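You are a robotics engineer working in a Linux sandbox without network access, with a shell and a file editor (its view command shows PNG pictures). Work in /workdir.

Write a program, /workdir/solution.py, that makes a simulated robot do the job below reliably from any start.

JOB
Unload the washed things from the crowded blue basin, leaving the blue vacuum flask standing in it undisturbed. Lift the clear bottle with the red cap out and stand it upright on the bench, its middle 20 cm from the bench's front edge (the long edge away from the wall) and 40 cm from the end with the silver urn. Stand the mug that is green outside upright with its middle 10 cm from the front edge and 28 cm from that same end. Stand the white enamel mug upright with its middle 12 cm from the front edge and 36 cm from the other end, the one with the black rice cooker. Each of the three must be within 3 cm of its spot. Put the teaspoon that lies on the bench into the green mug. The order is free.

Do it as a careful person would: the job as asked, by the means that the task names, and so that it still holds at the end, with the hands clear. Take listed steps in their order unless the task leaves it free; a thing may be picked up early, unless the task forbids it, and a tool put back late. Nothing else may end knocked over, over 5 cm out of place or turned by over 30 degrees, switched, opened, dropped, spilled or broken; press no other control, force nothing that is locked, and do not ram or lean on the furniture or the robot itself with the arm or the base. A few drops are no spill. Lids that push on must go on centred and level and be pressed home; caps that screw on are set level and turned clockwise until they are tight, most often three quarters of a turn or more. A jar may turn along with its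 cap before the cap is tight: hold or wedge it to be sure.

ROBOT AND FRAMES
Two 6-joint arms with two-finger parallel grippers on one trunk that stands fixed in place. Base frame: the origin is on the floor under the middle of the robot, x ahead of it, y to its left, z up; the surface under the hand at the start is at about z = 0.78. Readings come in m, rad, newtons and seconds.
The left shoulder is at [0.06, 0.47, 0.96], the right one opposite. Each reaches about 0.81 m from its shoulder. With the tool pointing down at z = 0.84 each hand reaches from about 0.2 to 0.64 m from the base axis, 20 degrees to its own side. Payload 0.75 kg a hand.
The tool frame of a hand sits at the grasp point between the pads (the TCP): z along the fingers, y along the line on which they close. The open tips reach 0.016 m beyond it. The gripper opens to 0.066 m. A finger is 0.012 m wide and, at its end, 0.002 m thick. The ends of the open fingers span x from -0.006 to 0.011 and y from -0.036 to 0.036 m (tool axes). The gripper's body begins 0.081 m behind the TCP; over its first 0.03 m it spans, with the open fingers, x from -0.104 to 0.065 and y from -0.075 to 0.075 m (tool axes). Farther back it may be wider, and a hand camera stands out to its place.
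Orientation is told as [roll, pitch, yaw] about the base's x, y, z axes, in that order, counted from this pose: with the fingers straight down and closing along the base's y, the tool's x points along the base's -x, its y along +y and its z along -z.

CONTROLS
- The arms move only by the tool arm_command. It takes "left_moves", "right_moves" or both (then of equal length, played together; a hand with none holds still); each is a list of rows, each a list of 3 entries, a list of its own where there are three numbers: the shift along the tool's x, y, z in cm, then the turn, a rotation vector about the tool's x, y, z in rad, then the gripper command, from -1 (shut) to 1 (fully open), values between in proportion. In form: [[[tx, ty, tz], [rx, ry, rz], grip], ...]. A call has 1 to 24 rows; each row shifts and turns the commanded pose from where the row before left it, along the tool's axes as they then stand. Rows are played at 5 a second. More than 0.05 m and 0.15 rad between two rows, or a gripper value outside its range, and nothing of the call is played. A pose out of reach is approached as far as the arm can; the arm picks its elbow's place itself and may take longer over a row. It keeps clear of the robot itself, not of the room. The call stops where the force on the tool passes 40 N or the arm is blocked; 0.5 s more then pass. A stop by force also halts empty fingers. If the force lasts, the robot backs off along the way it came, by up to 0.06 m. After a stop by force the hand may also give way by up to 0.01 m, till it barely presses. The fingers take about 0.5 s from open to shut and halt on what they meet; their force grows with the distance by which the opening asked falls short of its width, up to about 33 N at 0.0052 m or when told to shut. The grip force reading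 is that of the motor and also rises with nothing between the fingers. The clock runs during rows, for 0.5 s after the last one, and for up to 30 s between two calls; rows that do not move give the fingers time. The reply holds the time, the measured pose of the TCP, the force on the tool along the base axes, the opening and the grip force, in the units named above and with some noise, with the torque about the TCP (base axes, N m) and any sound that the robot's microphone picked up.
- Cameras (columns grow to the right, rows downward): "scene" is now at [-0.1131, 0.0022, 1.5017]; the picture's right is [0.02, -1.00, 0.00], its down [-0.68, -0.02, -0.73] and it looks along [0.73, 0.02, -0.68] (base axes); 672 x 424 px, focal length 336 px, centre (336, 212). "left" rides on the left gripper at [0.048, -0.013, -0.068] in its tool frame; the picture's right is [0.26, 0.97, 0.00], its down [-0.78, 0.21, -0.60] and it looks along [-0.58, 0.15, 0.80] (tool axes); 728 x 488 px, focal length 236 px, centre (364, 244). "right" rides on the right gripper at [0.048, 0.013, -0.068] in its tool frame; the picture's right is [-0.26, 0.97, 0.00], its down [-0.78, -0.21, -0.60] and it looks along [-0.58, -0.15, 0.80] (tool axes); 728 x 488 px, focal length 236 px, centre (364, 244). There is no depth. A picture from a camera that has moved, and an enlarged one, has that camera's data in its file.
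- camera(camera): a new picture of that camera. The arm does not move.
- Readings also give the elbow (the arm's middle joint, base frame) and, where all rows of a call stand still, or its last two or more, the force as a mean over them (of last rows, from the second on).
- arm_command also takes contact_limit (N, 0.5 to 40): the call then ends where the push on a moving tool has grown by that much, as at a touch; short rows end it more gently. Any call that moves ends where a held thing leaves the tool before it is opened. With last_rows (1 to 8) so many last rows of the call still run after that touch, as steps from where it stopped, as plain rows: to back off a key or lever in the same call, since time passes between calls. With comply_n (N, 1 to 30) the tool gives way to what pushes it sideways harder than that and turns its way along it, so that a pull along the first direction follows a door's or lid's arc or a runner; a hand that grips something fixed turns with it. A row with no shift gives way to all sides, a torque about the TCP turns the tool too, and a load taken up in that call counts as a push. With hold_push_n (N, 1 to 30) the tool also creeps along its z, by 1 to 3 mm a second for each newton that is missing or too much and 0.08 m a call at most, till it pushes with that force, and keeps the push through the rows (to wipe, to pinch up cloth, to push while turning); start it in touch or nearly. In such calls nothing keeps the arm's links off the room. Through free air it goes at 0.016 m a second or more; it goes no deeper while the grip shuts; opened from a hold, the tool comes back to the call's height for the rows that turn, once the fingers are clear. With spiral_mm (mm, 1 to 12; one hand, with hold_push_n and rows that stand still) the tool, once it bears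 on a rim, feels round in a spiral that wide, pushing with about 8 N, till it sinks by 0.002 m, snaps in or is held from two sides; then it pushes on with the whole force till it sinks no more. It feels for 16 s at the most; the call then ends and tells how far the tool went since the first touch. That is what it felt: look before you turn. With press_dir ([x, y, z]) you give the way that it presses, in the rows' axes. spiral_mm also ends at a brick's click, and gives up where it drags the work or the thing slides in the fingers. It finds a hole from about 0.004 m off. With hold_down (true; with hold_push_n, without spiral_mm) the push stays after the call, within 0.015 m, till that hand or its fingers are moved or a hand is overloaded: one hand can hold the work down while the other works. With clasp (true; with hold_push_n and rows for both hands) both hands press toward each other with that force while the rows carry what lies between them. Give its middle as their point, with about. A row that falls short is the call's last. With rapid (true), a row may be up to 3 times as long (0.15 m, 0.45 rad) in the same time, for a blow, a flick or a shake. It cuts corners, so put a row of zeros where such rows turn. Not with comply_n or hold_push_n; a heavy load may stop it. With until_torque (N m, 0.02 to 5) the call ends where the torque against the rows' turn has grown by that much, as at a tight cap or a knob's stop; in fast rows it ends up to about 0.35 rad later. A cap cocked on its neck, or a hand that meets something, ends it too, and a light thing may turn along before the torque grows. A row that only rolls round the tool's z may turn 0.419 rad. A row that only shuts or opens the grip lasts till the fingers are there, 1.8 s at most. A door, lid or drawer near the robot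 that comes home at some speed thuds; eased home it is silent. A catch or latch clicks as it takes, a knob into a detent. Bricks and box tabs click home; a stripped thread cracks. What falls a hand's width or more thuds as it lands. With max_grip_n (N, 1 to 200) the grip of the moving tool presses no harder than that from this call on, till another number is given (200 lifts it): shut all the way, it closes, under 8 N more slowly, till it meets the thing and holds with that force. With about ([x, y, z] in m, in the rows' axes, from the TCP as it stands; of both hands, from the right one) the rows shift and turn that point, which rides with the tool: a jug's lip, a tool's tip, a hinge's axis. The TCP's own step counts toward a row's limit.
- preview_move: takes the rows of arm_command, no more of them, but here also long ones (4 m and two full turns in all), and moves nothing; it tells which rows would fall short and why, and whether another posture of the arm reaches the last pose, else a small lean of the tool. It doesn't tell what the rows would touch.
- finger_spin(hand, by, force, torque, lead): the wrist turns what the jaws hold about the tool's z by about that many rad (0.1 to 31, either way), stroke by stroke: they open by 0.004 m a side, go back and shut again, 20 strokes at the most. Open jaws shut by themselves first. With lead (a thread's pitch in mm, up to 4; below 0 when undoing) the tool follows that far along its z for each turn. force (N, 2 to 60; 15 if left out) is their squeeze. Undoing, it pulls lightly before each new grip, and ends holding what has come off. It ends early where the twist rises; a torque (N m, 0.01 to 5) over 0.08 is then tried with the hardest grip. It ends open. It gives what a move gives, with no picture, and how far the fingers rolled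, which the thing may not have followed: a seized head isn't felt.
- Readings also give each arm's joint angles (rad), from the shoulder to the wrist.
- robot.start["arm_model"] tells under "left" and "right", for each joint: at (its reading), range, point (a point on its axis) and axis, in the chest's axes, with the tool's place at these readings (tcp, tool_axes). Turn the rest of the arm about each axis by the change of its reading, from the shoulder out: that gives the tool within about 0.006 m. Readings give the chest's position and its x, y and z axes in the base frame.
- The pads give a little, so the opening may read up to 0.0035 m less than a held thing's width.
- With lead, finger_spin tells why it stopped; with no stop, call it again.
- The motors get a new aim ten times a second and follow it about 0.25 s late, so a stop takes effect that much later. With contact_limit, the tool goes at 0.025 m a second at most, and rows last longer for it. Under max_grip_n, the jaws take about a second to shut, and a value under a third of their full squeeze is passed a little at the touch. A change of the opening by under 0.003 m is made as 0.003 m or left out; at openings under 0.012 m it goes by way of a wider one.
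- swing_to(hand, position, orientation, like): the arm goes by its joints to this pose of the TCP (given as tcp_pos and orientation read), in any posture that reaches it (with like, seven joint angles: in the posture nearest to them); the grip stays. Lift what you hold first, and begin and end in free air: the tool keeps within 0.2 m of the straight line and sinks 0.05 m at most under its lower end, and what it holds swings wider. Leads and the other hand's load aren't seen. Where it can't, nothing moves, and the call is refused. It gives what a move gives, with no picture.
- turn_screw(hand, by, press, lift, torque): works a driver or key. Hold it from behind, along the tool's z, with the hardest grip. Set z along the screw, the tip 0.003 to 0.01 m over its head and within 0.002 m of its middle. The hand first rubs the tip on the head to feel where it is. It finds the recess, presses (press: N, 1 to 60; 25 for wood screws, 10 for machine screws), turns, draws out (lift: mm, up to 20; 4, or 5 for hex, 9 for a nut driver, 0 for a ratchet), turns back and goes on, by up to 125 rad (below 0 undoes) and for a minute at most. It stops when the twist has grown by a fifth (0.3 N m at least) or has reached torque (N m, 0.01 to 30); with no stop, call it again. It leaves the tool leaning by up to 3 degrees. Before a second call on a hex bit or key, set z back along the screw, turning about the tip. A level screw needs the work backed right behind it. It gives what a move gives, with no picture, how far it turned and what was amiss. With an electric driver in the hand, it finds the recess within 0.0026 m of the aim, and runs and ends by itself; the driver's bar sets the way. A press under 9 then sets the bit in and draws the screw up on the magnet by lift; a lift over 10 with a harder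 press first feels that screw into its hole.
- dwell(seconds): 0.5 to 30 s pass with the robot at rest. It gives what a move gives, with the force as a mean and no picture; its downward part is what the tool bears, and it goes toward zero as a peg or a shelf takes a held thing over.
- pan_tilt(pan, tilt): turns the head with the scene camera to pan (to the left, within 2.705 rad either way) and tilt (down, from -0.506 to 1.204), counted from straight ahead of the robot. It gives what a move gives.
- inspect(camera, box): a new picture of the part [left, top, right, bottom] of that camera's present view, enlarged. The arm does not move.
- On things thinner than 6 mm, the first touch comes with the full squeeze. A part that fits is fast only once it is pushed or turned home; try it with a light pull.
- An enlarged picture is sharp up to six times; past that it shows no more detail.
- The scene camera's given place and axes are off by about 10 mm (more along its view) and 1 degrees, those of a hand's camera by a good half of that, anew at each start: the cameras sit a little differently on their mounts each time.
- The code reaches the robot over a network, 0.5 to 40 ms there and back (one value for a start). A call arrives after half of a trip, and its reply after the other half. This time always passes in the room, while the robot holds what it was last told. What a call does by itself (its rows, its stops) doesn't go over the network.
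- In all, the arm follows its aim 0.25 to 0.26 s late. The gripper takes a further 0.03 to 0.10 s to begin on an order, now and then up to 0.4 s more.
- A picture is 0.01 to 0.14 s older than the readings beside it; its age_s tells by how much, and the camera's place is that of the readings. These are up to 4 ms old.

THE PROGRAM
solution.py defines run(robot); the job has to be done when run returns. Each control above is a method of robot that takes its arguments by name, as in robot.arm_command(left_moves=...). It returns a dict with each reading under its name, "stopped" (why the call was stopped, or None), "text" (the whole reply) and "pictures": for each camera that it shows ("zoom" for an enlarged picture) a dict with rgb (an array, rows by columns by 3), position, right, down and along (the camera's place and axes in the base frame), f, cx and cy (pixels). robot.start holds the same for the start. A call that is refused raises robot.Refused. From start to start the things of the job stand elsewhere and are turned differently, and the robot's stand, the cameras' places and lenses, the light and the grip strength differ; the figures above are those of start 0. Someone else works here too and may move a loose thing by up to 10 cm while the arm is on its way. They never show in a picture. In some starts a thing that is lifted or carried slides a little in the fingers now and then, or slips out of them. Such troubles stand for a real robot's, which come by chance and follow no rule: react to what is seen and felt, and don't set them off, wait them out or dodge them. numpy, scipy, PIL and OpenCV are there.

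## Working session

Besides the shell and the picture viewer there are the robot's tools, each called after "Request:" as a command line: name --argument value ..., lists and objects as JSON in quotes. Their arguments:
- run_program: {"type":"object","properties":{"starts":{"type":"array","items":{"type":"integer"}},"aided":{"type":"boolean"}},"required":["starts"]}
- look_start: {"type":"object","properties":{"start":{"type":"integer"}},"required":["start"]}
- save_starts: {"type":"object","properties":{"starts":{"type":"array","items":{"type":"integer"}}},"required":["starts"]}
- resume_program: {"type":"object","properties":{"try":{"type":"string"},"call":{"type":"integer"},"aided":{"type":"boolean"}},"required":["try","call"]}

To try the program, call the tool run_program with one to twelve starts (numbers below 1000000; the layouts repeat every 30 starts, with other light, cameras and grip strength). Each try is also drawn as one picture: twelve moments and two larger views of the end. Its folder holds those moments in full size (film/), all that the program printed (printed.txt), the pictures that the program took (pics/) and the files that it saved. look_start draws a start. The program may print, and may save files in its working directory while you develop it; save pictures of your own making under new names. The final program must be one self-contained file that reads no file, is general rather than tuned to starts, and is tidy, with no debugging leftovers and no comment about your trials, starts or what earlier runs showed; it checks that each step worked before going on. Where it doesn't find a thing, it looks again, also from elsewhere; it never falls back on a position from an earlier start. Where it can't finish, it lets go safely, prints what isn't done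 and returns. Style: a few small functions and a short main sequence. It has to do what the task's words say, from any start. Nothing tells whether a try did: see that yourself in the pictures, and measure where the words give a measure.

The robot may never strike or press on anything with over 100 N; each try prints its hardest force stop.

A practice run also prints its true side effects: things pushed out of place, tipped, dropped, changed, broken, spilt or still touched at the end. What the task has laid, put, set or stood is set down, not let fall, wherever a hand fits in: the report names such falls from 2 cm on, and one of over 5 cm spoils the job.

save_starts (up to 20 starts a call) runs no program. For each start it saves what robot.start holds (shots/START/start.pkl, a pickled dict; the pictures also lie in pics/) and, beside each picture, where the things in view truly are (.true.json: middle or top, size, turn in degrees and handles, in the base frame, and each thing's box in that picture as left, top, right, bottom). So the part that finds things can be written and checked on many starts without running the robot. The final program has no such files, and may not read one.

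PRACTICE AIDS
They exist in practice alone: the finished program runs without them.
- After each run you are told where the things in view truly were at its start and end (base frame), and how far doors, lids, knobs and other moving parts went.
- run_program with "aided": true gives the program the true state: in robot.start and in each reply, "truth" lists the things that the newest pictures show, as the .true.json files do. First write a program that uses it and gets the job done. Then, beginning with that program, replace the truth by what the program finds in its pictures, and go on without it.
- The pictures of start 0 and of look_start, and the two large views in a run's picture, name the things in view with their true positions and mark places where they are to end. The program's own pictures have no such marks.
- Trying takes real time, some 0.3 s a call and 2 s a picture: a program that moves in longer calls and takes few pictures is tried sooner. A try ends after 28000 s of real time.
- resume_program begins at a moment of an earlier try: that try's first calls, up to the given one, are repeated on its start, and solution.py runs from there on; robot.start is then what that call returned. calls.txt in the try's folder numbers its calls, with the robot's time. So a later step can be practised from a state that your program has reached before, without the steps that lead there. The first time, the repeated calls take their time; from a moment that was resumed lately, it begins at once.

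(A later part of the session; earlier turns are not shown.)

```bash
cd /workdir && cat src/3_things.py
```

```text
# ---------------------------------------------------------------- the things of the job
#
# A thing's frame lies on what it stands on, with x toward a mug's handle or the spoon's bowl.
# find(view, near, half) looks within half of the point near and gives (score, pose); 1 is a sure find.
# columns are upright cylinders (x, radius, top) that cover it, shape is points on its outside.
# standoffs are the stops on the way to a grip, lift is the first on the way back: each tells how far
# above the grip it lies, and how far back along the fingers.

Grips = namedtuple("Grips", "before after cost")  # tool poses in the thing's frame, open and shut


class Bottle:
    name, height, mass, least_score = "bottle", 0.21, 0.5, 0.5
    columns = [(0, 0.031, 0.165), (0, 0.017, 0.21)]
    shape = np.concatenate([ring(0.031, z, 10) for z in (0, 0.05, 0.1, 0.15)])
    cap = np.concatenate([ring(0.0152, 0.1925), ring(0.0152, 0.21)])
    middles = np.zeros((1, 3))
    opening, held_width = WIDE_OPEN, (0.02, 0.036)
    standoffs, lift = ((0, 0.07), (0, 0.035), (0, 0)), (0.03, 0)

    def find(self, view, near, half, close=False):
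        ways = fan(np.linspace(0, 2 * np.pi, 24, endpoint=False))
        best = 0, shift(near)

        def foot(p):
            return p if close else np.append(p[:2], near[2])

        for pixels in blobs(view.red, 80)[:6]:
            guess = view.on_level(pixels.mean(0), near[2] + 0.2) - 0.2 * UP
            place, error = fit_outline(view, lambda p: [foot(p) + self.cap], near if close else guess, [(pixels, ways)])
            hull = cv2.convexHull(np.float32(view.project(foot(place) + self.cap)))
            score = min(len(pixels) / (cv2.contourArea(hull) + 1), 1) - 8 * error / len(pixels) ** 0.5
            if np.abs(foot(place) - near).max() < half and score > best[0]:
                best = score, shift(foot(place))
        return best

    def track(self, view, pose):
        return self.find(view, pose[:3, 3], 0.04, close=True)

    def grips(self):
        yaw, tilt = np.radians(grid(range(0, 360, 10), range(40, 71, 5))).T
        tool = shift(0.2 * UP) @ pointing(yaw, tilt) @ shift(0.005 * UP)
        return Grips(tool, tool, 0.02 * np.abs(tilt - np.radians(55)))


class Mug:
    mass, least_score = 0.2, 0.48
    opening, held_width = 0.036, (0.0008, 0.014)
    standoffs, lift = ((0.04, 0.045), (0.035, 0.005)), (0.025, 0)

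    def __init__(self, name, colour, radius, height, handle, mouth):
        self.name, self.colour, self.radius, self.height, self.mouth = name, colour, radius, height, mouth
        self.columns = [(0, radius, height), (radius + handle / 2, handle / 2, height - 0.005)]
        bow = fan(np.linspace(-1.2, 1.4, 14)) * [handle - 0.005, 0.27 * height] + [radius, 0.6 * height]
        self.handle = np.insert(bow, 1, 0, axis=1)
        self.shape = np.concatenate([ring(radius, z, 12) for z in (0, height / 2, height)] + [self.handle[::3]])
        self.middles = grid((0, handle / 2), (0,), (0,))  # without and with the handle

    def find(self, view, near, half):
        guesses = [rim for rim in self.bright_discs(view, near + self.height * UP, half) if self.colours_fit(view, rim)]
        score, rim = best_of(self.fit_rim(view, guess, close=False) for guess in guesses[:5])
        foot = rim - self.height * UP
        return score, shift(foot) @ turn("z", self.handle_yaw(view, foot))

    def track(self, view, pose):
        guess = pose[:3, 3] + self.height * UP
        score, rim = best_of(self.fit_rim(view, disc, close=True) for rise in (-0.007, 0, 0.007)
                             for disc in self.bright_discs(view, guess + rise * UP, 0.03)[:3])
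        return score, shift(rim - guess) @ pose

    def bright_discs(self, view, middle, half, step=0.002):
        """The likeliest places for the mouth: its white inside is ringed by a darker edge."""
        points = patch(middle, half + self.mouth, step)
        slope = np.stack(np.gradient(gaussian_filter(view.sample(view.light, points), 1)), -1)
        slope /= length(slope)[..., None] + 0.06
        spokes = patch(0, self.mouth + 2 * step, step)
        kernel = -spokes * np.exp(-((length(spokes) - self.mouth) / step) ** 2)[..., None]
        score = sum(cv2.filter2D(slope[..., k], -1, kernel[..., k], borderType=cv2.BORDER_CONSTANT) for k in (0, 1))
        peaks = score == cv2.dilate(score, np.ones((15, 15)))
        return points[peaks][np.argsort(-score[peaks])]

    def fit_rim(self, view, guess, close):
        """The share of the mouth's edge that shows, and its centre; from close by also its height and slant."""
        spokes, radii = ring(1, 0, 72), self.mouth + np.linspace(-0.007, 0.007, 57)
        freedom = np.array([1, 1, 0.02, 0.1, 0.1] if close else [1, 1, 1e-4, 1e-3, 1e-3])

        def rim(p):
            return shift(guess + p[:3]) @ turn([p[3], p[4], 0])

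        def misfit(p):
            local = carry(inv(rim(p)), np.vstack([view.origin, edge]))
            eye, rays = local[0], local[1:] - local[0]
            return np.append((length(eye - rays * eye[2] / rays[:, 2:]) - self.mouth) / 0.0005, p / freedom)

        place = np.zeros(5)
        for width in (0.006, 0.003):
            points = carry(rim(place), spokes[:, None] * radii[:, None])
            fall = -gaussian_filter1d(view.sample(view.light, points), 2, axis=1, order=1)
            fall *= np.exp(-((radii - self.mouth) / width) ** 2)
            edge = points[np.arange(len(spokes)), fall.argmax(1)][fall.max(1) > 0.025]
            fit = least_squares(misfit, place, loss="cauchy", x_scale=np.minimum(freedom, 0.01), max_nfev=20)
            place = fit.x
        return np.sum(np.abs(fit.fun[:-5]) < 2.4) / len(spokes), guess + place[:3]

    def colours_fit(self, view, rim):
        """Whether there is a plain inside under this rim, and a green wall just if there should be."""
        wall = np.concatenate([ring(self.radius, -depth) for depth in (0.006, 0.012, 0.02)])
        green = view.sample(view.green, rim + wall[wall[:, :2] @ (view.origin - rim)[:2] > 0]).mean() > 0.08
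        inside = rim + ring(0.7 * self.radius, 0)
        return green == (self.colour == "green") and (view.sample(view.green, inside) + view.sample(view.blue, inside)).mean() < 0.3

    def handle_yaw(self, view, foot):
        """Where the handle's colour shows; the parts that the cup would hide count half."""
        yaws = np.radians(np.arange(0, 360, 4))
        points = foot + carry(turn("z", yaws), self.handle)
        cup = view.silhouette(foot + np.concatenate([ring(self.radius + 0.002, z) for z in (0, self.height)]))
        score = view.sample(np.where(cup, 0.3, getattr(view, self.colour)), points).mean(1)
        return yaws[gaussian_filter1d(score, 1.5, mode="wrap").argmax()]

    def grips(self):
        """Pinches of the wall, away from the handle. Shut fingers bring the wall in line with them."""
        angles = grid(np.arange(30, 331, 7.5), range(-48, 49, 6), range(-14, 15, 7), (0, 180), (8, 14))
        (around, tilt, lean, roll), depth = np.radians(angles[:, :4]).T, angles[:, 4] / 1000
        wall = turn("z", around) @ shift([self.radius - 0.002, 0, self.height] - depth[:, None] * UP)
        cost = 0.03 * tilt ** 2 + 0.1 * lean ** 2 + 0.014 - depth
        return Grips(wall @ pointing(np.pi / 2, tilt, lean, roll), wall @ pointing(np.pi / 2, tilt, 0, roll), cost)


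class Spoon:
    name, height, mass, least_score = "teaspoon", 0.014, 0.02, 0.6
    columns = [(x, 0.016, 0.014) for x in np.linspace(-0.056, 0.056, 5)]
    shape = grid(np.linspace(-0.07, 0.07, 8), (-0.008, 0.008), (0.007,))
    opening, held_width = 0.03, (0.0008, 0.014)
    standoffs, lift = ((0.01, 0.08), (0.005, 0.035)), (0.005, 0.03)

    def find(self, view, near, half):
        _, rough = self.match(view, near, half, 0.002, np.radians(np.arange(0, 360, 6)))
        return self.match(view, rough[:3, 3], 0.008, 0.001, yaw_of(rough) + np.radians(np.arange(-6, 7, 1.5)))

    def track(self, view, pose):
        """A slanting view tells little of the place along the handle, so small shifts that way are left out."""
        score, seen = self.match(view, pose[:3, 3], 0.025, 0.001, yaw_of(pose) + np.radians(np.arange(-12, 13, 1.5)))
        return score, seen @ shift([np.clip((inv(seen) @ pose)[0, 3], -0.012, 0.012), 0, 0])

    def stands_in(self, view, mug):
        """How much of the handle shows, as a thin streak, where it would lean on the mug's rim."""
        around = cv2.medianBlur(np.uint8(np.clip(view.rgb[..., 0], 1, 255)), 15)
        streaks = cv2.dilate(np.uint8(np.abs(view.light - np.log(np.float32(around))) > 0.22), np.ones((2, 2)))
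        streaks[cv2.dilate(np.uint8(view.green), np.ones((5, 5))) > 0] = 0
        ways = mug @ turn("z", np.radians(np.arange(0, 360, 2))) @ shift([0.033, 0, GREEN_MUG.height])
        handles = carry((ways[:, None] @ turn("y", np.radians([14, 19, 24, 29]))).reshape(-1, 4, 4), np.linspace(-0.02 * UP, 0.036 * UP, 25))
        return view.sample(streaks, handles).mean(1).max()

    def match(self, view, near, half, step, yaws):
        """Lay the spoon's outline over what differs from the wood around it."""
        points = patch(near + 0.007 * UP, half + 0.09, step)
        image = view.sample(view.rgb, points)
        wood = cv2.medianBlur(np.uint8(np.clip(image * 0.8, 1, 255)), int(0.03 / step) * 2 + 1) / 0.8
        odd = np.float32(np.clip((np.abs(np.log(image / wood)).max(2) - 0.08) / 0.2, 0, 1))
        odd = cv2.morphologyEx(odd, cv2.MORPH_CLOSE, np.ones((int(0.003 / step) * 2 + 1,) * 2))
        hidden = np.uint8(view.sample(view.taken | view.blue | view.white | view.green | (view.grey < 0.3), points) > 0.1)
        odd[cv2.morphologyEx(hidden, cv2.MORPH_OPEN, np.ones((int(0.011 / step) * 2 + 1,) * 2)) > 0] = 0.3
        odd[(points[..., 0] < 0) | ~view.covers(points)] = 0.3
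        inside = np.abs(points - near)[..., :2].max(2) <= half + 1e-6
        best = -1, shift(near)
        for yaw in yaws:
            score = np.where(inside, cv2.filter2D(odd, -1, self.stencil(yaw, step)), -1)
            if score.max() > best[0]:
                best = score.max(), shift(points.reshape(-1, 3)[score.argmax()] - 0.007 * UP) @ turn("z", yaw)
        return best

    @staticmethod
    def stencil(yaw, step):
        x, y, _ = np.moveaxis(carry(turn("z", -yaw), patch(0, 0.084, step)), -1, 0)
        bowl = (np.hypot((x - 0.047) / 0.023, y / 0.0145) - 1) * 0.0145
        handle = np.maximum(np.abs(y) - np.interp(x, (-0.06, 0.02), (0.0045, 0.0025)), np.abs(x + 0.022) - 0.048)
        outline = np.minimum(bowl, handle)
        parts = [(bowl < 0, 0.55), (handle < 0, 0.55), ((outline > 0.002) & (outline < 0.009), -1.1)]
        return sum(weight * part / part.sum() for part, weight in parts)

    def grips(self):
        """Pinches of the handle's edges."""
        choices = grid((-0.044, -0.015, 0.01), (0,), (0.009,), range(-42, 43, 7), range(-28, 29, 7), (0, 180))
        tilt, lean, roll = np.radians(choices[:, 3:]).T
        tool = shift(choices[:, :3]) @ pointing(0, tilt, lean, roll)
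        return Grips(tool, tool, 0.01 * tilt ** 2 + 0.08 * lean ** 2)


BOTTLE, SPOON = Bottle(), Spoon()
GREEN_MUG = Mug("green mug", "green", radius=0.039, height=0.095, handle=0.038, mouth=0.0386)
ENAMEL_MUG = Mug("enamel mug", "white", radius=0.043, height=0.08, handle=0.032, mouth=0.0413)
```

```bash
cd /workdir && cat src/4_plan.py
```

```text
# ---------------------------------------------------------------- the arms

UPPER_ARM, FOREARM, HAND = np.array([0.05955, 0, 0.3]), 0.3, 0.1997
JOINT_RANGE = np.array([[-2.5, -1.7, 0.75, -2.9, 0.3, -2.9], [2.5, 1.15, 2.75, 2.9, 2.1, 2.9]])
JOINT_PLAY = np.array([0.003, 0.012, 0.007, 0.005, 0.005, 0.002])  # how far friction keeps a joint from its aim
SHOULDER_MOMENT = 1.08  # kg m


class Arm:
    """One arm with its gripper and camera."""

    def __init__(self, robot, hand):
        self.robot, self.hand, self.reply = robot, hand, robot.start
        self.command, self.slack, self.opening, self.beige = self.reading(), np.zeros(6), WIDE_OPEN, 1.0
        self.bench = np.eye(4)  # the bench's pose in the base frame, as this arm finds it
        self.offsets = np.zeros(6)  # true joint angles less their readings
        self.mount = np.eye(4)  # carries the camera's stated pose to the true one, in the tool frame

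    def reading(self):
        pose = shift(self.reply[self.hand + "_tcp_pos"])
        pose[:3, :3] = Rotation.from_euler("xyz", self.reply[self.hand + "_orientation"]).as_matrix()
        return pose @ turn("y", np.pi)

    def tool(self):
        return self.links(self.joints(inv(self.bench) @ self.reading()) + self.offsets)[1]

    def shoulder(self):
        return inv(self.bench) @ shift([0.06, 0.47 * SIDE[self.hand], 0.96])

    def links(self, joints):
        """Poses of the forearm and the tool."""
        q = np.moveaxis(joints, -1, 0)
        forearm = self.shoulder() @ turn("z", q[0]) @ turn("y", q[1]) @ shift(UPPER_ARM) @ turn("y", q[2])
        return forearm, forearm @ shift(FOREARM * UP) @ turn("z", q[3]) @ turn("y", q[4]) @ turn("z", q[5]) @ shift(HAND * UP)

    def joints(self, tool):
        """Joint angles for a tool pose; out of reach, the elbow bends backward."""
        x, y, z = np.moveaxis((inv(self.shoulder()) @ tool @ [0, 0, -HAND, 1])[..., :3], -1, 0)
        span, upper, bend = np.sqrt(x * x + y * y + z * z), length(UPPER_ARM), np.arctan2(UPPER_ARM[0], UPPER_ARM[2])
        a, b = (np.arccos(np.clip((span ** 2 + u ** 2 - v ** 2) / (2 * span * u), -1, 1))
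                for u, v in ((upper, FOREARM), (FOREARM, upper)))
        short = np.maximum(span - upper - FOREARM, 0)
        q = [np.arctan2(y, x), np.arccos(z / span) - bend - a + short, a + b + bend - 2 * short]
        forearm, _ = self.links(np.stack(q + [0 * x] * 3, -1))
        wrist = np.moveaxis(np.swapaxes(forearm[..., :3, :3], -1, -2) @ tool[..., :3, :3], (-2, -1), (0, 1))
        return np.stack(q + [np.arctan2(wrist[1, 2], wrist[0, 2]), np.arccos(np.clip(wrist[2, 2], -1, 1)),
                             np.arctan2(wrist[2, 1], -wrist[2, 0])], -1)

    def burden(self, joints, mass):
        """Cost of the moment on the shoulder, which can't lift much more than SHOULDER_MOMENT."""
        forearm, tool = self.links(joints)
        masses = (0.87, forearm), (0.74, tool @ shift(-HAND * UP)), (0.43 + mass, tool)
        moment = sum(part * length((pose - self.shoulder())[..., :2, 3]) for part, pose in masses)
        return 0.03 * np.exp((moment - SHOULDER_MOMENT) / 0.04)

    def outline(self, opening):
        """Points on the fingers and on the rest of the hand, in the tool frame."""
        sections = (0.016, 0.005, 0.003), (0, 0.011, 0.011), (-0.015, 0.017, 0.02), (-0.03, 0.023, 0.027), (-0.05, 0.026, 0.028)
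        fingers = [grid((0.002 - half, 0.002 + half), (-opening / 2 - thick, opening / 2 + thick), (z,))
                   for z, half, thick in sections]
        rail = grid((-0.034, 0, 0.034), np.linspace(-0.075, 0.075, 7), (-0.1, -0.079))
        rail[:, 0] = 0.002 + rail[:, 0] * (1 - 60 * rail[:, 1] ** 2)
        housing = grid((-0.106, -0.08, -0.055), (-0.024, 0.024), (-0.135, -0.113, -0.092))
        camera = grid((0.045, 0.066), np.array([-0.025, -0.005]) * SIDE[self.hand], (-0.088, -0.068))
        wrist = grid((-0.025, 0.025), (-0.025, 0.025), (-0.22, -0.19, -0.16, -0.13))
        return np.concatenate(fingers), np.concatenate([rail, housing, camera, wrist])

    def anchor(self):
        """Make the commanded pose known: rows count from it."""
        keys = {"position": "_tcp_pos", "orientation": "_orientation", "like": "_joint angles"}
        self.command, self.slack = self.reading(), np.zeros(6)
        with suppress(self.robot.Refused):
            self.reply = self.robot.swing_to(hand=self.hand, **{k: list(self.reply[self.hand + v]) for k, v in keys.items()})

    def play(self, commands):
        for first in range(0, len(commands), 24):
            poses = np.array([self.command, *commands[first:first + 24]])
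            rows = [[(100 * step[:3]).tolist(), step[3:].tolist(), 2 * self.opening / WIDE_OPEN - 1]
                    for step in steps(np.eye(4), inv(poses[:-1]) @ poses[1:])]
            self.reply = self.robot.arm_command(**{self.hand + "_moves": rows})
            self.command = poses[-1]
            if reason := self.reply["stopped"]:
                self.command, self.slack = self.reading(), np.zeros(6)
                raise Trouble(f"the {self.hand} arm {reason}")

    def follow(self, tools, pace=0.035):
        """Go along tool poses, at most pace a row. The commands lead the joints by their present lag."""
        path = self.joints(tools)
        path += np.outer(np.linspace(1, 0, len(path)) ** 4, self.joints(self.tool()) - path[0])
        aims = [self.joints(inv(self.bench) @ self.command)]
        for change in np.diff(path, axis=0):
            slack = np.clip(self.slack + 5 * change, -JOINT_PLAY, JOINT_PLAY)
            aims.append(aims[-1] + change + slack - self.slack)
            self.slack = slack
        _, poses = self.links(np.array(aims))
        moves = steps(poses[:-1], poses[1:])
        rows = np.max([length(moves[:, :3]) / pace, length(moves[:, 3:]) / 0.12, length(np.diff(aims, axis=0)) / 0.2], 0)
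        clock = np.append(0, np.cumsum(rows + 1e-6))
        ticks = clock[-1] * np.sin(np.linspace(0, np.pi / 2, int(clock[-1] * np.pi / 2) + 2)[1:]) ** 2
        self.play(self.bench @ self.links(make_interp_spline(clock, aims, k=1)(ticks))[1])

    def go(self, goal, pace=0.015, within=0.003):
        """Go straight to a tool pose and correct for what the soft joints fall short."""
        if strain(self.joints(goal)) > 0.15:
            raise Trouble(f"the {self.hand} arm can't reach that far")
        for _ in range(3):
            step = steps(self.tool(), goal)
            if length(step[:3]) < within and length(step[3:]) < 0.04:
                break
            self.follow(stepped(self.tool(), np.linspace(0, step, 30)), pace)

    def touch_down(self, travel, stride=0.002):
        """Sink in small steps till the tool stays behind or is pushed back; tells whether that came within travel."""
        lags, pushes = [], []
        for _ in range(round(travel / stride)):
            self.play([shift(-stride * UP) @ self.command])
            lags.append((self.reading() - self.command)[2, 3])
            pushes.append(self.reply[self.hand + "_wrist_force"][2])
            if (lags[-1] - min(lags[-5:])) / 0.004 + (pushes[-1] - min(pushes[-5:])) / 15 > 1:
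                return True
        return False

    def grip(self, opening):
        if opening != self.opening:
            self.opening = opening
            self.play([self.command])

    def holds(self, thing):
        return thing.held_width[0] < self.reply[self.hand + "_opening"] < thing.held_width[1]

    def check_hold(self, thing):
        if not self.holds(thing):
            raise Trouble(f"the {self.hand} hand does not hold the {thing.name}")

    def look(self):
        picture = self.robot.camera(camera=self.hand)["pictures"][self.hand]
        return View(picture, self.beige, self.tool() @ self.mount @ inv(self.reading()))

    def calibrate_camera(self):
        """Find the camera's colour cast and true place while the open fingers show against the wall."""
        picture = self.robot.camera(camera=self.hand)["pictures"][self.hand]
        self.beige = beige_of(picture)
        self.mount = shift(fit_fingertips(View(picture, self.beige), self.reading()))

    def rest(self):
        side = SIDE[self.hand]
        return inv(self.bench) @ shift([0.41, 0.45 * side, 1.27]) @ pointing(-0.26 * side, 1.31)


# ---------------------------------------------------------------- planning

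# Upright cylinders (x, y, radius, top) to keep out of: the urn, its tap, the cooker, the bowl before it.
FITTINGS = [(0.451, 0.45, 0.15, 0.44), (0.30, 0.45, 0.03, 0.21), (0.423, -0.45, 0.16, 0.26), (0.13, -0.5, 0.105, 0.09)]

Move = namedtuple("Move", "cost arm thing before after place drop", defaults=[None] * 6)
NO_MOVE, NO_LOAD = Move(np.inf), np.zeros((0, 3))


class Room:
    """What the hands must keep clear of."""

    def __init__(self, basin, flask, things):
        self.basin = basin
        behind = [(*point[:2], 0.07, 0.22) for point in carry(basin, grid((0.265,), (0.13, 0.04), (0,)))]
        standing = [(*(pose @ [x, 0, 0, 1])[:2], radius, pose[2, 3] + top)
                    for thing, pose in things.items() for x, radius, top in thing.columns]
        self.columns = np.float32(FITTINGS + behind + standing + [(*flask[:2], 0.04, 0.27)])

    def gaps(self, points, floor):
        """Distance of each point from whatever is nearest; floor is the lowest it may go."""
        x, y, z = np.ascontiguousarray(np.moveaxis(points, -1, 0), np.float32)
        u, v = np.float32(np.moveaxis(np.abs((points - self.basin[:3, 3]) @ self.basin[:3, :2]) - BASIN_CORE, -1, 0))
        out, level = outside(u, v), np.clip(z, 0, BASIN_HEIGHT - 0.005)
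        wall = outside(np.abs(out - 0.046 - level / 6) - 0.002, z - level)
        lip = outside(np.abs(out - 0.079) - 0.009, np.abs(z - BASIN_HEIGHT + 0.005) - 0.005)
        deck, shelf = outside(x + 0.04, z - 0.055), BENCH_LENGTH / 2 + 0.05 - y
        columns = [outside(np.sqrt((x - cx) ** 2 + (y - cy) ** 2) - radius, z - top) for cx, cy, radius, top in self.columns]
        return np.min([z - floor, wall, lip, deck, shelf] + columns, 0)

    def place_costs(self, thing, places):
        """Cost of how close a thing comes to others at each of these places and on its way down there."""
        points = np.concatenate([thing.shape + z * UP for z in (0, 0.05, 0.1, 0.14)])
        return tightness(self.gaps(carry(places, points), -1).min(-1))

    def arm_gaps(self, arm, joints, opening, load=NO_LOAD):
        """Clearance of points all over the forearm, the hand and its load."""
        forearm, tool = arm.links(joints)
        fingers, hand = arm.outline(opening)
        return np.concatenate([self.gaps(carry(tool, np.concatenate([fingers, load])), -0.025),
                               self.gaps(carry(tool, hand), -0.005),
                               self.gaps(carry(forearm, np.linspace(0.1 * UP, FOREARM * UP, 8)), 0) - 0.03], -1)

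    def reach_costs(self, arm, tools, thing):
        """Cost of going through each row of tool poses to take or leave a thing; infinite where the arm can't."""
        joints = arm.joints(tools)
        able = (strain(joints).max(1) == 0) & (np.ptp(joints, axis=1).max(1) < 1.2)
        gaps = np.zeros(len(tools))
        gaps[able] = self.arm_gaps(arm, joints[able], thing.opening).min((1, 2))
        return tightness(gaps) + 0.5 * arm.burden(joints[:, -1], thing.mass)


def tightness(gap):
    return np.where(gap > 0.003, 0.06 * np.exp(-gap / 0.012), np.inf)


def outside(a, b):
    """Distance from the corner where both a and b are below zero."""
    return np.sqrt(np.maximum(a, 0) ** 2 + np.maximum(b, 0) ** 2) + np.minimum(np.maximum(a, b), 0)


def strain(joints):
    return np.abs(joints - np.clip(joints, *JOINT_RANGE)).sum(-1)


def backed(tool, up, back):
    return shift(up * UP) @ tool @ shift(-back * UP)


def stops(thing, tool):
    """The tool's poses on the way to a grip, with the grip as the last."""
    return np.stack([backed(tool, *standoff) for standoff in thing.standoffs] + [tool], -3)


def best_move(arms, room, thing, pose, places, costs, drop):
    """The arm, grip and place that leave most room; the thing comes straight down there by drop."""
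    grips = thing.grips()
    best = NO_MOVE
    for arm in arms:
        picks = room.reach_costs(arm, stops(thing, pose @ grips.before), thing) + grips.cost
        for k in np.argsort(picks)[:400]:
            if picks[k] + costs.min() + 0.003 >= best.cost:
                break
            tools = places @ grips.after[k]
            puts = room.reach_costs(arm, np.hstack([stops(thing, tools), backed(tools[:, None], drop, 0)]), thing)
            travel = length(arm.joints(tools) - arm.joints(pose @ grips.before[k]))
            totals = picks[k] + puts + costs + 0.0012 * travel ** 2
            if totals.min() < best.cost:
                best = Move(totals.min(), arm, thing, grips.before[k], grips.after[k], places[totals.argmin()], drop)
    return best


def route(arm, room, start, goal, opening, load=NO_LOAD, mass=0.0):
    """Tool poses along a clear way, found by jiggling via points. A load stays level if it can."""
    ends = np.array([start, goal])
    level = len(load) > 0 and start[2, :3] @ goal[2, :3] > 0.95 and np.ptp(arm.joints(ends), axis=0).max() < 2.5
    lowest = carry(ends, np.vstack([PADS, load]))[..., 2].min(1)
    raised = shift(np.outer(np.maximum(BASIN_HEIGHT + 0.05 - lowest, 0), UP)) @ ends
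    if level:
        ends, raised, spread = steps(start, ends), steps(start, raised), np.array([1, 1, 1, 0, 0, 3]) * 0.08
    else:
        ends, raised, spread = arm.joints(ends), np.clip(arm.joints(raised), *JOINT_RANGE), np.array([2, 2, 3, 3, 3, 3]) * 0.1

    def path(vias, count):
        weights = BSpline(np.clip(np.arange(-2, 8) / 5, 0, 1), np.eye(7), 2)(np.linspace(0, 1, count))
        states = weights[:, 1:6] @ vias + weights[:, ::6] @ ends
        return arm.joints(stepped(start, states)) if level else states

    def cost(joints):
        gaps = room.arm_gaps(arm, joints, opening, load)
        crowding = 6 * np.exp(-gaps / 0.009).sum(-1) + 2000 * np.exp(-gaps.min(-1) / 0.003)
        strides = length(np.gradient(joints, axis=1) * [2, 2, 1.5, 0.7, 0.7, 0.5])
        effort = 3 * strides ** 2 + 300 * strain(joints) + 30 * arm.burden(joints, mass)
        return ((1 + crowding) * (strides + 0.02) + effort).sum(1)

    vias = np.array([(ends[0] + raised[0]) / 2, *np.linspace(*raised, 3), (ends[1] + raised[1]) / 2])
    random = np.random.default_rng(0)
    for scale in np.geomspace(1.2, 0.08, 70):
        bumps = np.exp(-((np.arange(5) - random.uniform(-0.5, 4.5, (20, 1))) / random.uniform(0.5, 2, (20, 1))) ** 2)
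        trials = vias + scale * spread * random.normal(size=(20, 1, 6)) * random.random((20, 1, 1)) * bumps[..., None]
        trials[0] = vias
        vias = trials[cost(path(trials, 50)).argmin()]
    joints = path(vias, 200)
    gaps = room.arm_gaps(arm, joints, opening, load).min(1)
    if gaps.min() < min(0.004, gaps[0] - 0.002, gaps[-1] - 0.002) or strain(joints).max() > strain(joints[0]) + 0.08:
        raise Trouble(f"there is no clear way for the {arm.hand} arm")
    return arm.links(joints)[1]



def drawn_in(arm, room, opening, load, mass):
    """Where to take a load first, just off its floor, so that it is near enough to the shoulder to be lifted."""
    shifts = patch(0.008 * UP, 0.06, 0.01).reshape(-1, 3)
    joints = arm.joints(shift(np.linspace(shifts / 3, shifts, 3, axis=1)) @ arm.tool())
    costs = tightness(room.arm_gaps(arm, joints, opening, load).min((1, 2))) + 2 * arm.burden(joints[:, -1], mass)
    return shift(shifts[np.argmin(np.minimum(costs, 1) + 0.1 * length(shifts))]) @ arm.tool()


def travel(arm, room, goal):
    """Take the empty hand to a pose; where the arm is stopped, it sets out once more."""
    with suppress(Trouble):
        return arm.follow(route(arm, room, arm.tool(), goal, arm.opening))
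    arm.follow(route(arm, room, arm.tool(), goal, arm.opening), pace=0.015)


def viewpoints(arm, room, point, count):
    """Tool poses in free air that show a point, in postures as unlike as can be."""
    choices = grid(range(0, 360, 30), (15, 50, 85), range(-150, 151, 60), (0,), (-0.1, 0.1), (-0.14,))
    yaw, tilt, roll = np.radians(choices[:, :3]).T
    postures = arm.joints(shift(point) @ pointing(yaw, tilt, 0, roll) @ shift(choices[:, 3:]))
    postures = postures[(strain(postures) == 0) & (room.arm_gaps(arm, postures, WIDE_OPEN).min(1) > 0.06)]
    chosen = [postures[0]]
    while len(chosen) < count:
        chosen.append(postures[length(postures[:, None] - chosen).min(1).argmax()])
    return arm.links(np.array(sorted(chosen, key=lambda joints: joints[5])))[1]


def fit_joints(arm, room, bottle):
    """Look at the bottle's cap from all round; gives the errors of the joints, the camera's aim and the bench's place."""
    cap, sights = bottle + BOTTLE.cap.mean(0), []
    for tool in viewpoints(arm, room, cap, 10):
        travel(arm, room, tool)
        view = arm.look()
        score, seen = BOTTLE.find(view, bottle, 0.07, close=True)
        if score > 0.5:
            eye, spot = carry(inv(arm.tool()), np.array([view.origin, seen[:3, 3] + cap - bottle]))
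            sights.append(np.concatenate([arm.joints(arm.tool()), eye, unit(spot - eye)]))
    if len(sights) < 6:
        raise Trouble(f"the {arm.hand} hand does not see the bottle's cap")
    joints, eyes, rays = np.split(np.array(sights), [6, 9], axis=1)
    usual = np.append(np.radians([1.2, 0.5, 0.5, 3, 2, 2, 0.4, 0.4, 0.4]), [0.005, 0.012, 0.001])

    def misfit(p):
        local = carry(inv(arm.links(joints + p[:6])[1] @ turn(p[6:9])), (cap + p[9:])[None])[:, 0]
        return np.append(np.cross(rays, local - eyes) / 0.001, p / usual)

    fit = least_squares(misfit, np.zeros(12), loss="soft_l1", x_scale=usual)
    if np.abs(fit.fun).mean() > 1.5:
        raise Trouble(f"the {arm.hand} hand's views of the cap disagree")
    return fit.x[:6], turn(fit.x[6:9]), shift(fit.x[9:])
```

```bash
cd /workdir && cat src/6_main.py; cat dev/wrap.py
```

```text
# ---------------------------------------------------------------- the job

SPOTS = {BOTTLE: np.array([0.20, BENCH_LENGTH / 2 - 0.40, 0]),
         GREEN_MUG: np.array([0.10, BENCH_LENGTH / 2 - 0.28, 0]),
         ENAMEL_MUG: np.array([0.12, 0.36 - BENCH_LENGTH / 2, 0])}
ORDER = BOTTLE, GREEN_MUG, ENAMEL_MUG, SPOON
NEAR_ENOUGH = 0.024  # the 3 cm that are allowed, less what the camera may be off by
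AWKWARD = 0.045  # a move that costs more is worth a stopover
AREAS = (np.array([0.17, 0.36, 0]), 0.25), (np.array([0.18, 0, 0]), 0.19), (np.array([0.17, -0.3, 0]), 0.19)
YAWS = turn("z", np.radians(np.arange(0, 360, 15)))
ONTO_BENCH, INTO_MUG = 0.04, 0.12  # how far a thing comes straight down at its place


class Job:
    def __init__(self, robot):
        self.robot, self.arms = robot, [Arm(robot, hand) for hand in SIDE]
        self.things, self.failures = {}, Counter()
        self.spoon_put_in = self.spoon_in_mug = False

    def prepare(self):
        """Raise the hands out of the view, calibrate the cameras and find the bench."""
        for arm in self.arms:
            arm.anchor()
            start, rest = arm.joints(np.array([arm.tool(), arm.rest()]))
            way = make_interp_spline([0, 0.2, 1], [start, start - [0, 0.25, 0, 0, 0, 0], rest], k=1)
            arm.follow(arm.links(way(np.linspace(0, 1, 100)))[1])
            arm.calibrate_camera()
        self.robot.pan_tilt(pan=-0.05, tilt=0.85)
        picture = self.robot.camera(camera="scene")["pictures"]["scene"]
        bench, self.frame = fit_bench(picture)
        self.beige = beige_of(picture)
        self.scene = View(picture, self.beige, self.frame)
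        for arm in self.arms:
            arm.bench = bench

    def calibrate(self, arm):
        """Tie an arm's readings to the scene camera by the bottle, which both see."""
        bottle = self.pose(BOTTLE)[:3, 3]
        try:
            offsets, aim, place = fit_joints(arm, self.room(), bottle)
        finally:
            self.survey()
        if length(self.pose(BOTTLE)[:3, 3] - bottle) > 0.002:
            raise Trouble("the bottle has moved")
        arm.offsets, arm.mount, arm.bench = offsets, aim @ arm.mount, arm.bench @ place

    def zoom(self, middle, half):
        corners = self.scene.project(middle + np.concatenate([ring(half + 0.05, 0), ring(half * 0.6, 0.28)]))
        box = np.clip([corners.min(0), corners.max(0)], 0, self.scene.grey.shape[::-1])
        picture = self.robot.inspect(camera="scene", box=np.int32(box).ravel().tolist())["pictures"]["zoom"]
        return View(picture, self.beige, self.frame)

    def park(self):
        for arm in self.arms:
            if length(steps(arm.tool(), arm.rest())[:3]) > 0.06:
                travel(arm, self.room(), arm.rest())

    def survey(self):
        """Take the hands out of the view and find everything anew."""
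        self.park()
        views = [self.zoom(*area) for area in AREAS]
        self.basin = find_basin(views[1])
        self.flask = find_flask(views[1], self.basin)
        self.things = {}
        for thing in SPOTS:
            self.spot(thing, views, AREAS)
        self.spoon_in_mug = self.spoon_put_in and GREEN_MUG in self.things and SPOON.stands_in(views[0], self.things[GREEN_MUG]) > 0.7
        if not self.spoon_in_mug:
            self.spot(SPOON, views, AREAS)
        self.search()
        self.park()

    def search(self):
        """Look for what is missing with the hand cameras, from above each area in turn."""
        for middle, half in AREAS:
            if missing := [thing for thing in self.left_to_do() if thing not in self.things]:
                arm = self.arms[int(middle[1] < 0)]
                x, y, _ = middle - arm.shoulder()[:3, 3]
                travel(arm, self.room(), shift(middle) @ pointing(np.arctan2(y, x), np.hypot(x, y) - 0.25) @ shift([0.07, 0, -0.34]))
                view = arm.look()
                for thing in missing:
                    self.spot(thing, [view], [(middle, half)])

    def spot(self, thing, views, areas):
        """Note where the best of these views shows a thing."""
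        score, pose, view = best_of(thing.find(view, *area) + (view,) for view, area in zip(views, areas))
        if score < thing.least_score:
            return
        if outside(*np.abs(inv(self.basin) @ pose)[:2, 3] - BASIN_CORE) < 0.046:
            sight = view.origin - pose[:3, 3] - thing.height * UP
            pose = shift(sight * BASIN_FLOOR / sight[2]) @ pose
        self.things[thing] = pose
        for view in views:
            view.taken |= view.silhouette(carry(pose, thing.shape))

    def pose(self, thing):
        if thing not in self.things:
            raise Trouble(f"the {thing.name} is not in sight")
        return self.things[thing]

    def room(self, without=None, things=None):
        return Room(self.basin, self.flask, {t: pose for t, pose in (things or self.things).items() if t is not without})

    def done(self, thing):
        if thing is SPOON:
            return self.spoon_in_mug
        return thing in self.things and length(carry(self.things[thing], thing.middles) - SPOTS[thing]).max() < NEAR_ENOUGH

    def plan(self, thing, pose, things):
        """The best move that brings a thing from pose to where it belongs, among these things."""
        room = self.room(thing, things)
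        if thing is SPOON:
            leans = shift([0.004, 0, 0.013]) @ turn("y", np.radians([76, 86])) @ shift([-0.07, 0, -0.005])
            places, costs, drop = things[GREEN_MUG] @ (YAWS[:, None] @ leans).reshape(-1, 4, 4), np.zeros(1), INTO_MUG
        else:
            aside = np.concatenate([np.zeros((1, 3)), ring(0.007, 0, 8)])
            places = shift(SPOTS[thing] + aside)[:, None] @ YAWS @ shift(-thing.middles.mean(0))
            costs = 0.8 * length(aside)[:, None] + room.place_costs(thing, places)
            if thing is GREEN_MUG and SPOON in things:  # the handle had better point away from the spoon
                costs += 0.008 * (1 + YAWS[:, :3, 0] @ unit(things[SPOON][:3, 3] - SPOTS[thing]))
            places, costs, drop = places[costs.argmin(0), range(len(YAWS))], costs.min(0), ONTO_BENCH
        return best_move(self.arms, room, thing, pose, places, costs, drop)

    def stopover(self, thing, things):
        """A move to a free place from which the thing can be taken on well, once the others stand as given."""
        room, pose = self.room(thing, things), self.things[thing]
        if thing is SPOON:
            spots = grid((0.085,), (0.23, 0.53), (0,))
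        else:
            spots = carry(self.basin, grid((-0.03,), (0.06 * np.sign(SPOTS[thing][1]),), (BASIN_FLOOR,)))
        places = (shift(spots)[:, None] @ YAWS[::3]).reshape(-1, 4, 4)
        costs = room.place_costs(thing, places) + [self.plan(thing, place, things).cost for place in places]
        return best_move(self.arms, self.room(thing), thing, pose, places, costs, ONTO_BENCH)

    def next_move(self, thing):
        """The next move toward bringing a thing to its place. A spoon that would get boxed in is laid aside first."""
        if SPOON in self.things and thing in ORDER[:2] and self.failures[SPOON] < 3:
            later = {**self.things, **{t: shift(SPOTS[t]) @ turn("z", np.pi / 2) for t in ORDER[:2] if not self.done(t)}}
            direct = self.plan(SPOON, self.things[SPOON], later)
            if direct.cost > AWKWARD and (move := self.stopover(SPOON, later)).cost < direct.cost:
                return move
        direct = self.plan(thing, self.pose(thing), self.things)
        if direct.cost > 2 * AWKWARD and (move := self.stopover(thing, self.things)).cost < direct.cost:
            return move
        if direct is NO_MOVE:
            raise Trouble(f"no hand can take the {thing.name}")
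        return direct

    def approach(self, move):
        """Close in on the thing by stages, and at each one see where it is now; gives the tool's pose for the grip."""
        arm, thing, pose = move.arm, move.thing, self.things[move.thing]
        hover = stops(thing, pose @ move.before)[0]
        arm.grip(thing.opening)
        travel(arm, self.room(), hover)
        for stage in range(len(thing.standoffs)):
            arm.go(stops(thing, pose @ move.before)[stage], within=0.006 if stage == 0 else 0.003)
            score, pose = thing.track(arm.look(), pose)
            if score < 0.4 or length((pose - self.things[thing])[:2, 3]) > 0.01 + 0.004 * self.failures[thing]:
                arm.go(hover, within=0.012)
                raise Trouble(f"the {arm.hand} hand does not see the {thing.name} where it was")
        return pose @ move.before

    def pick_up(self, move, grip):
        arm, thing = move.arm, move.thing
        if thing is SPOON:
            arm.go(backed(grip, 0.008, 0))
            arm.touch_down(0.035)
            arm.go(backed(arm.tool(), 0.002, 0), within=0.001)
        else:
            arm.go(grip)
        arm.grip(0)
        arm.check_hold(thing)
        if arm.burden(arm.joints(grip), thing.mass) > 0.008:
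            arm.go(drawn_in(arm, self.room(thing), *cargo(move)), pace=0.008, within=0.012)
        arm.go(backed(arm.tool(), *thing.lift), within=0.01)
        if (arm.tool() - grip)[2, 3] < 0.01:
            raise Trouble(f"the {arm.hand} arm does not get the {thing.name} up")

    def put_down(self, move):
        arm, thing, put = move.arm, move.thing, move.place @ move.after
        above = backed(put, move.drop, 0)
        arm.follow(route(arm, self.room(thing), arm.tool(), above, *cargo(move)), pace=0.025)
        arm.go(above, within=0.005)
        arm.check_hold(thing)
        if move.drop == INTO_MUG:
            self.check_mug_unmoved()
            arm.go(put)
            self.spoon_put_in = True
        else:
            arm.go(backed(put, 0.012, 0))
            arm.touch_down(0.045)
        self.things[thing] = move.place

    def check_mug_unmoved(self):
        """The hand hides much of the green mug, but no green may show beside where it stood."""
        mug = self.things[GREEN_MUG]
        view = self.zoom(mug[:3, 3], 0.1)
        there = view.silhouette(carry(mug, GREEN_MUG.shape * [1.2, 1.2, 1]))
        if np.sum(view.green & ~there) > 0.05 * np.sum(there):
            raise Trouble("the green mug has moved")

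    def carry_out(self, move):
        """Make a move and tell whether it was made. What can't be brought to its place is set back."""
        arm, thing = move.arm, move.thing
        back = move._replace(place=self.things[thing], drop=ONTO_BENCH)
        tries = 3 * [move] + 2 * [back] if attempt(self.pick_up, move, self.approach(move)) else []
        made = next((each for each in tries if arm.holds(thing) and attempt(self.put_down, each)), None)
        if made is None and arm.holds(thing):
            attempt(arm.touch_down, 0.3)
        arm.grip(thing.opening)
        for stop in stops(thing, arm.tool())[1::-1]:
            arm.go(stop, within=0.012)
        return made is move

    def left_to_do(self):
        return [thing for thing in ORDER if not self.done(thing)]

    def step(self):
        """Work on the first thing that is left; one that keeps failing lets the others go first."""
        things = [thing for thing in self.left_to_do() if thing is not SPOON or self.done(GREEN_MUG)]
        thing, arrived = min(things, key=lambda thing: self.failures[thing] // 3), False
        try:
            move = self.next_move(thing)
            thing = move.thing
            arrived = self.carry_out(move)
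        finally:
            self.failures[thing] += not arrived


def cargo(move):
    """The fingers' opening, the thing's shape in the tool frame and its mass, while it is carried."""
    return move.thing.held_width[1], carry(inv(move.after), move.thing.shape), move.thing.mass


def attempt(action, *arguments, times=1):
    """Tells whether an action went through, at one of so many tries."""
    for _ in range(times):
        try:
            action(*arguments)
            return True
        except Trouble as trouble:
            print(trouble)
    return False


def run(robot):
    job = Job(robot)
    if attempt(job.prepare, times=3) and attempt(job.survey, times=3):
        for arm in job.arms:
            attempt(job.calibrate, arm, times=3)
        for _ in range(20):
            attempt(job.step)
            if attempt(job.survey, times=2) and not job.left_to_do():
                return
    print("Not done:", ", ".join(thing.name for thing in job.left_to_do()))


# ================================================================ development only
import pickle, time, traceback
np.set_printoptions(precision=3, suppress=True, linewidth=200, legacy='1.25')
import builtins, re
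_LOGF = open('log.txt', 'w', buffering=1)
def print(*a, quiet=False):
    s = ' '.join(map(str, a))
    if not quiet: builtins.print(s[:160])
    _LOGF.write(re.sub(r' +', ' ', s.replace('array(', '')).replace('[ ', '[').replace(' ]', ']').replace(' ,', ',').replace(',', '').replace('(', '').replace(')', '') + '\n')
TN = {'water bottle': BOTTLE, 'mug': GREEN_MUG, 'enamel mug': ENAMEL_MUG, 'teaspoon': SPOON}
FINDS = []
TRUTH, VIEWS, STATE = {}, [], {'n': 0, 't': 0}


def _true(thing):
    t = TRUTH.get(next(k for k, v in TN.items() if v is thing))
    if t is None or 'urn tap lever' not in TRUTH: return None
    c = np.array(t['centre']); a = np.radians(t['yaw']); c[2] = t['foot_top_z'][0]
    if 'mug' in t['name']: c = c - np.array([np.cos(a), np.sin(a), 0]) * (t['size'][0] - t['size'][1]) / 2
    l = TRUTH['urn tap lever']['centre']
    return (c - [l[0] - 0.295, l[1] - 0.45, 0.78]).round(3), t['yaw'], t['tilt']


def _p(T): return None if T is None else (T[:3, 3].round(3), round(np.degrees(np.arctan2(T[1, 0], T[0, 0]))))


class Spy:
    def __init__(s, robot): s.r = robot; s.start = robot.start; s.Refused = robot.Refused
    def __getattr__(s, name):
        def call(**kw):
            r = getattr(s.r, name)(**kw); STATE['n'] += 1; STATE['t'] = r.get('t', STATE['t'])
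            for t in r.get('truth') or []: TRUTH[t['name']] = t
            if r.get('pictures'): STATE['pic'] = list(r['pictures'].values())[0]
            if name in ('arm_command', 'swing_to'):
                extra = [l for l in r['text'].split('\n') if not l.startswith(('left_', 'right_', 'chest', 'stops so', 'head', 't:', 'left joints', 'right joints'))]
                if extra: print('   #%d' % STATE['n'], name, extra, r['left_joint angles'], r['right_joint angles'], quiet=True)
            return r
        return call


def _wrap(owner, name, after):
    f = getattr(owner, name) if not isinstance(owner, dict) else owner[name]
    def g(*a, **k):
        t0 = time.process_time(); r = f(*a, **k); after(r, time.process_time() - t0, *a, **k); return r
    owner.__setitem__(name, g) if isinstance(owner, dict) else setattr(owner, name, g)


def _log(*a): print('#%d' % STATE['n'], *a, quiet=True)
def _view(r, dt, s, picture, beige=1.0, frame=np.eye(4)):
    s.index = len(VIEWS)
    VIEWS.append((STATE['n'], {**picture, 'rgb': cv2.imencode('.png', picture['rgb'])[1]}, beige, frame, dict(TRUTH), [(a.tool(), a.opening) for a in STATE.get('arms', [])]))
_wrap(View, '__init__', _view)
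_wrap(Job, '__init__', lambda r, dt, s, robot: STATE.update(arms=s.arms))
def _find(r, dt, s, view, near, half, close=False):
    FINDS.append(('close' if close else 'find', view.index, s.name, near, half))
    if not close and r[0] > 0.35: _log('  v%d' % view.index, 'find', s.name, round(r[0], 2), _p(r[1]), 'true', _true(s))
def _track(r, dt, s, view, pose):
    FINDS.append(('track', view.index, s.name, pose, None))
    _log('  v%d' % view.index, 'CLOSE', s.name, round(r[0], 2), _p(r[1]), 'true', _true(s))
for _c in (Bottle, Mug, Spoon): _wrap(_c, 'find', _find); _wrap(_c, 'track', _track)
_wrap(globals(), 'least_squares', lambda r, dt, *a, **k: len(r.x) == 12 and _log('CAL n', (len(r.fun) - 12) // 3, 'res %.2f max %.1f' % (np.abs(r.fun).mean(), np.abs(r.fun).max()), np.degrees(r.x[:9]).round(1), r.x[9:]))
def _m(m):
    if m.arm is None: return 'NO_MOVE'
    return '%s %s cost %.3f grip %s z%s y%s place %s' % (m.thing.name, m.arm.hand, m.cost, m.before[:3, 3].round(3), m.before[:3, 2].round(2), m.before[:3, 1].round(2), _p(m.place))
_wrap(Job, 'next_move', lambda r, dt, s, t: _log('MOVE', _m(r), 'cpu %.1f' % dt))
_wrap(globals(), 'route', lambda r, dt, arm, room, a, b, opening, load=NO_LOAD, mass=0: _log('  route M %.2f gap %.3f strain %.2f top %.2f cpu %.1f' % (1.08 + 0.04 * np.log(arm.burden(arm.joints(r), mass).max() / 0.03), room.arm_gaps(arm, arm.joints(r), opening, load).min(), strain(arm.joints(r)).max(), r[:, 2, 3].max(), dt)))
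_wrap(Arm, 'go', lambda r, dt, s, goal, **k: _log('   go', goal[:3, 3], 'err', (steps(goal, s.tool()) * [1000, 1000, 1000, 57, 57, 57]).round(1), 'op', s.reply[s.hand + '_opening']))
_wrap(Arm, 'touch_down', lambda r, dt, s, *a, **k: _log('   touch', r, s.tool()[:3, 3], s.reply[s.hand + '_wrist_force']))
_td = Arm.touch_down
def _td2(s, *a, **k):
    STATE['td'] = []; r = _td(s, *a, **k); _log('   steps', STATE.pop('td')); return r
Arm.touch_down = _td2
_wrap(Arm, 'play', lambda r, dt, s, c: STATE.get('td', []).append('%.1f/%.0f' % (s.tool()[2, 3] * 1000, s.reply[s.hand + '_wrist_force'][2])))
_wrap(Arm, 'grip', lambda r, dt, s, o: _log('   grip', o, s.reply[s.hand + '_opening'], s.reply[s.hand + '_wrist_force']))
_wrap(Spoon, 'stands_in', lambda r, dt, *a: _log('  stands_in', r))
_wrap(Job, 'put_down', lambda r, dt, s, m: _log('PUT', m.thing.name))
_run = run


def run(robot):
    try: _run(Spy(robot))
    except Exception: traceback.print_exc(); print(traceback.format_exc()); raise
    finally:
        _log('END cpu %.0f t %.0f' % (time.process_time(), STATE['t'])); pickle.dump(VIEWS, open('views.pkl', 'wb')); pickle.dump(FINDS, open('finds.pkl', 'wb'))
```

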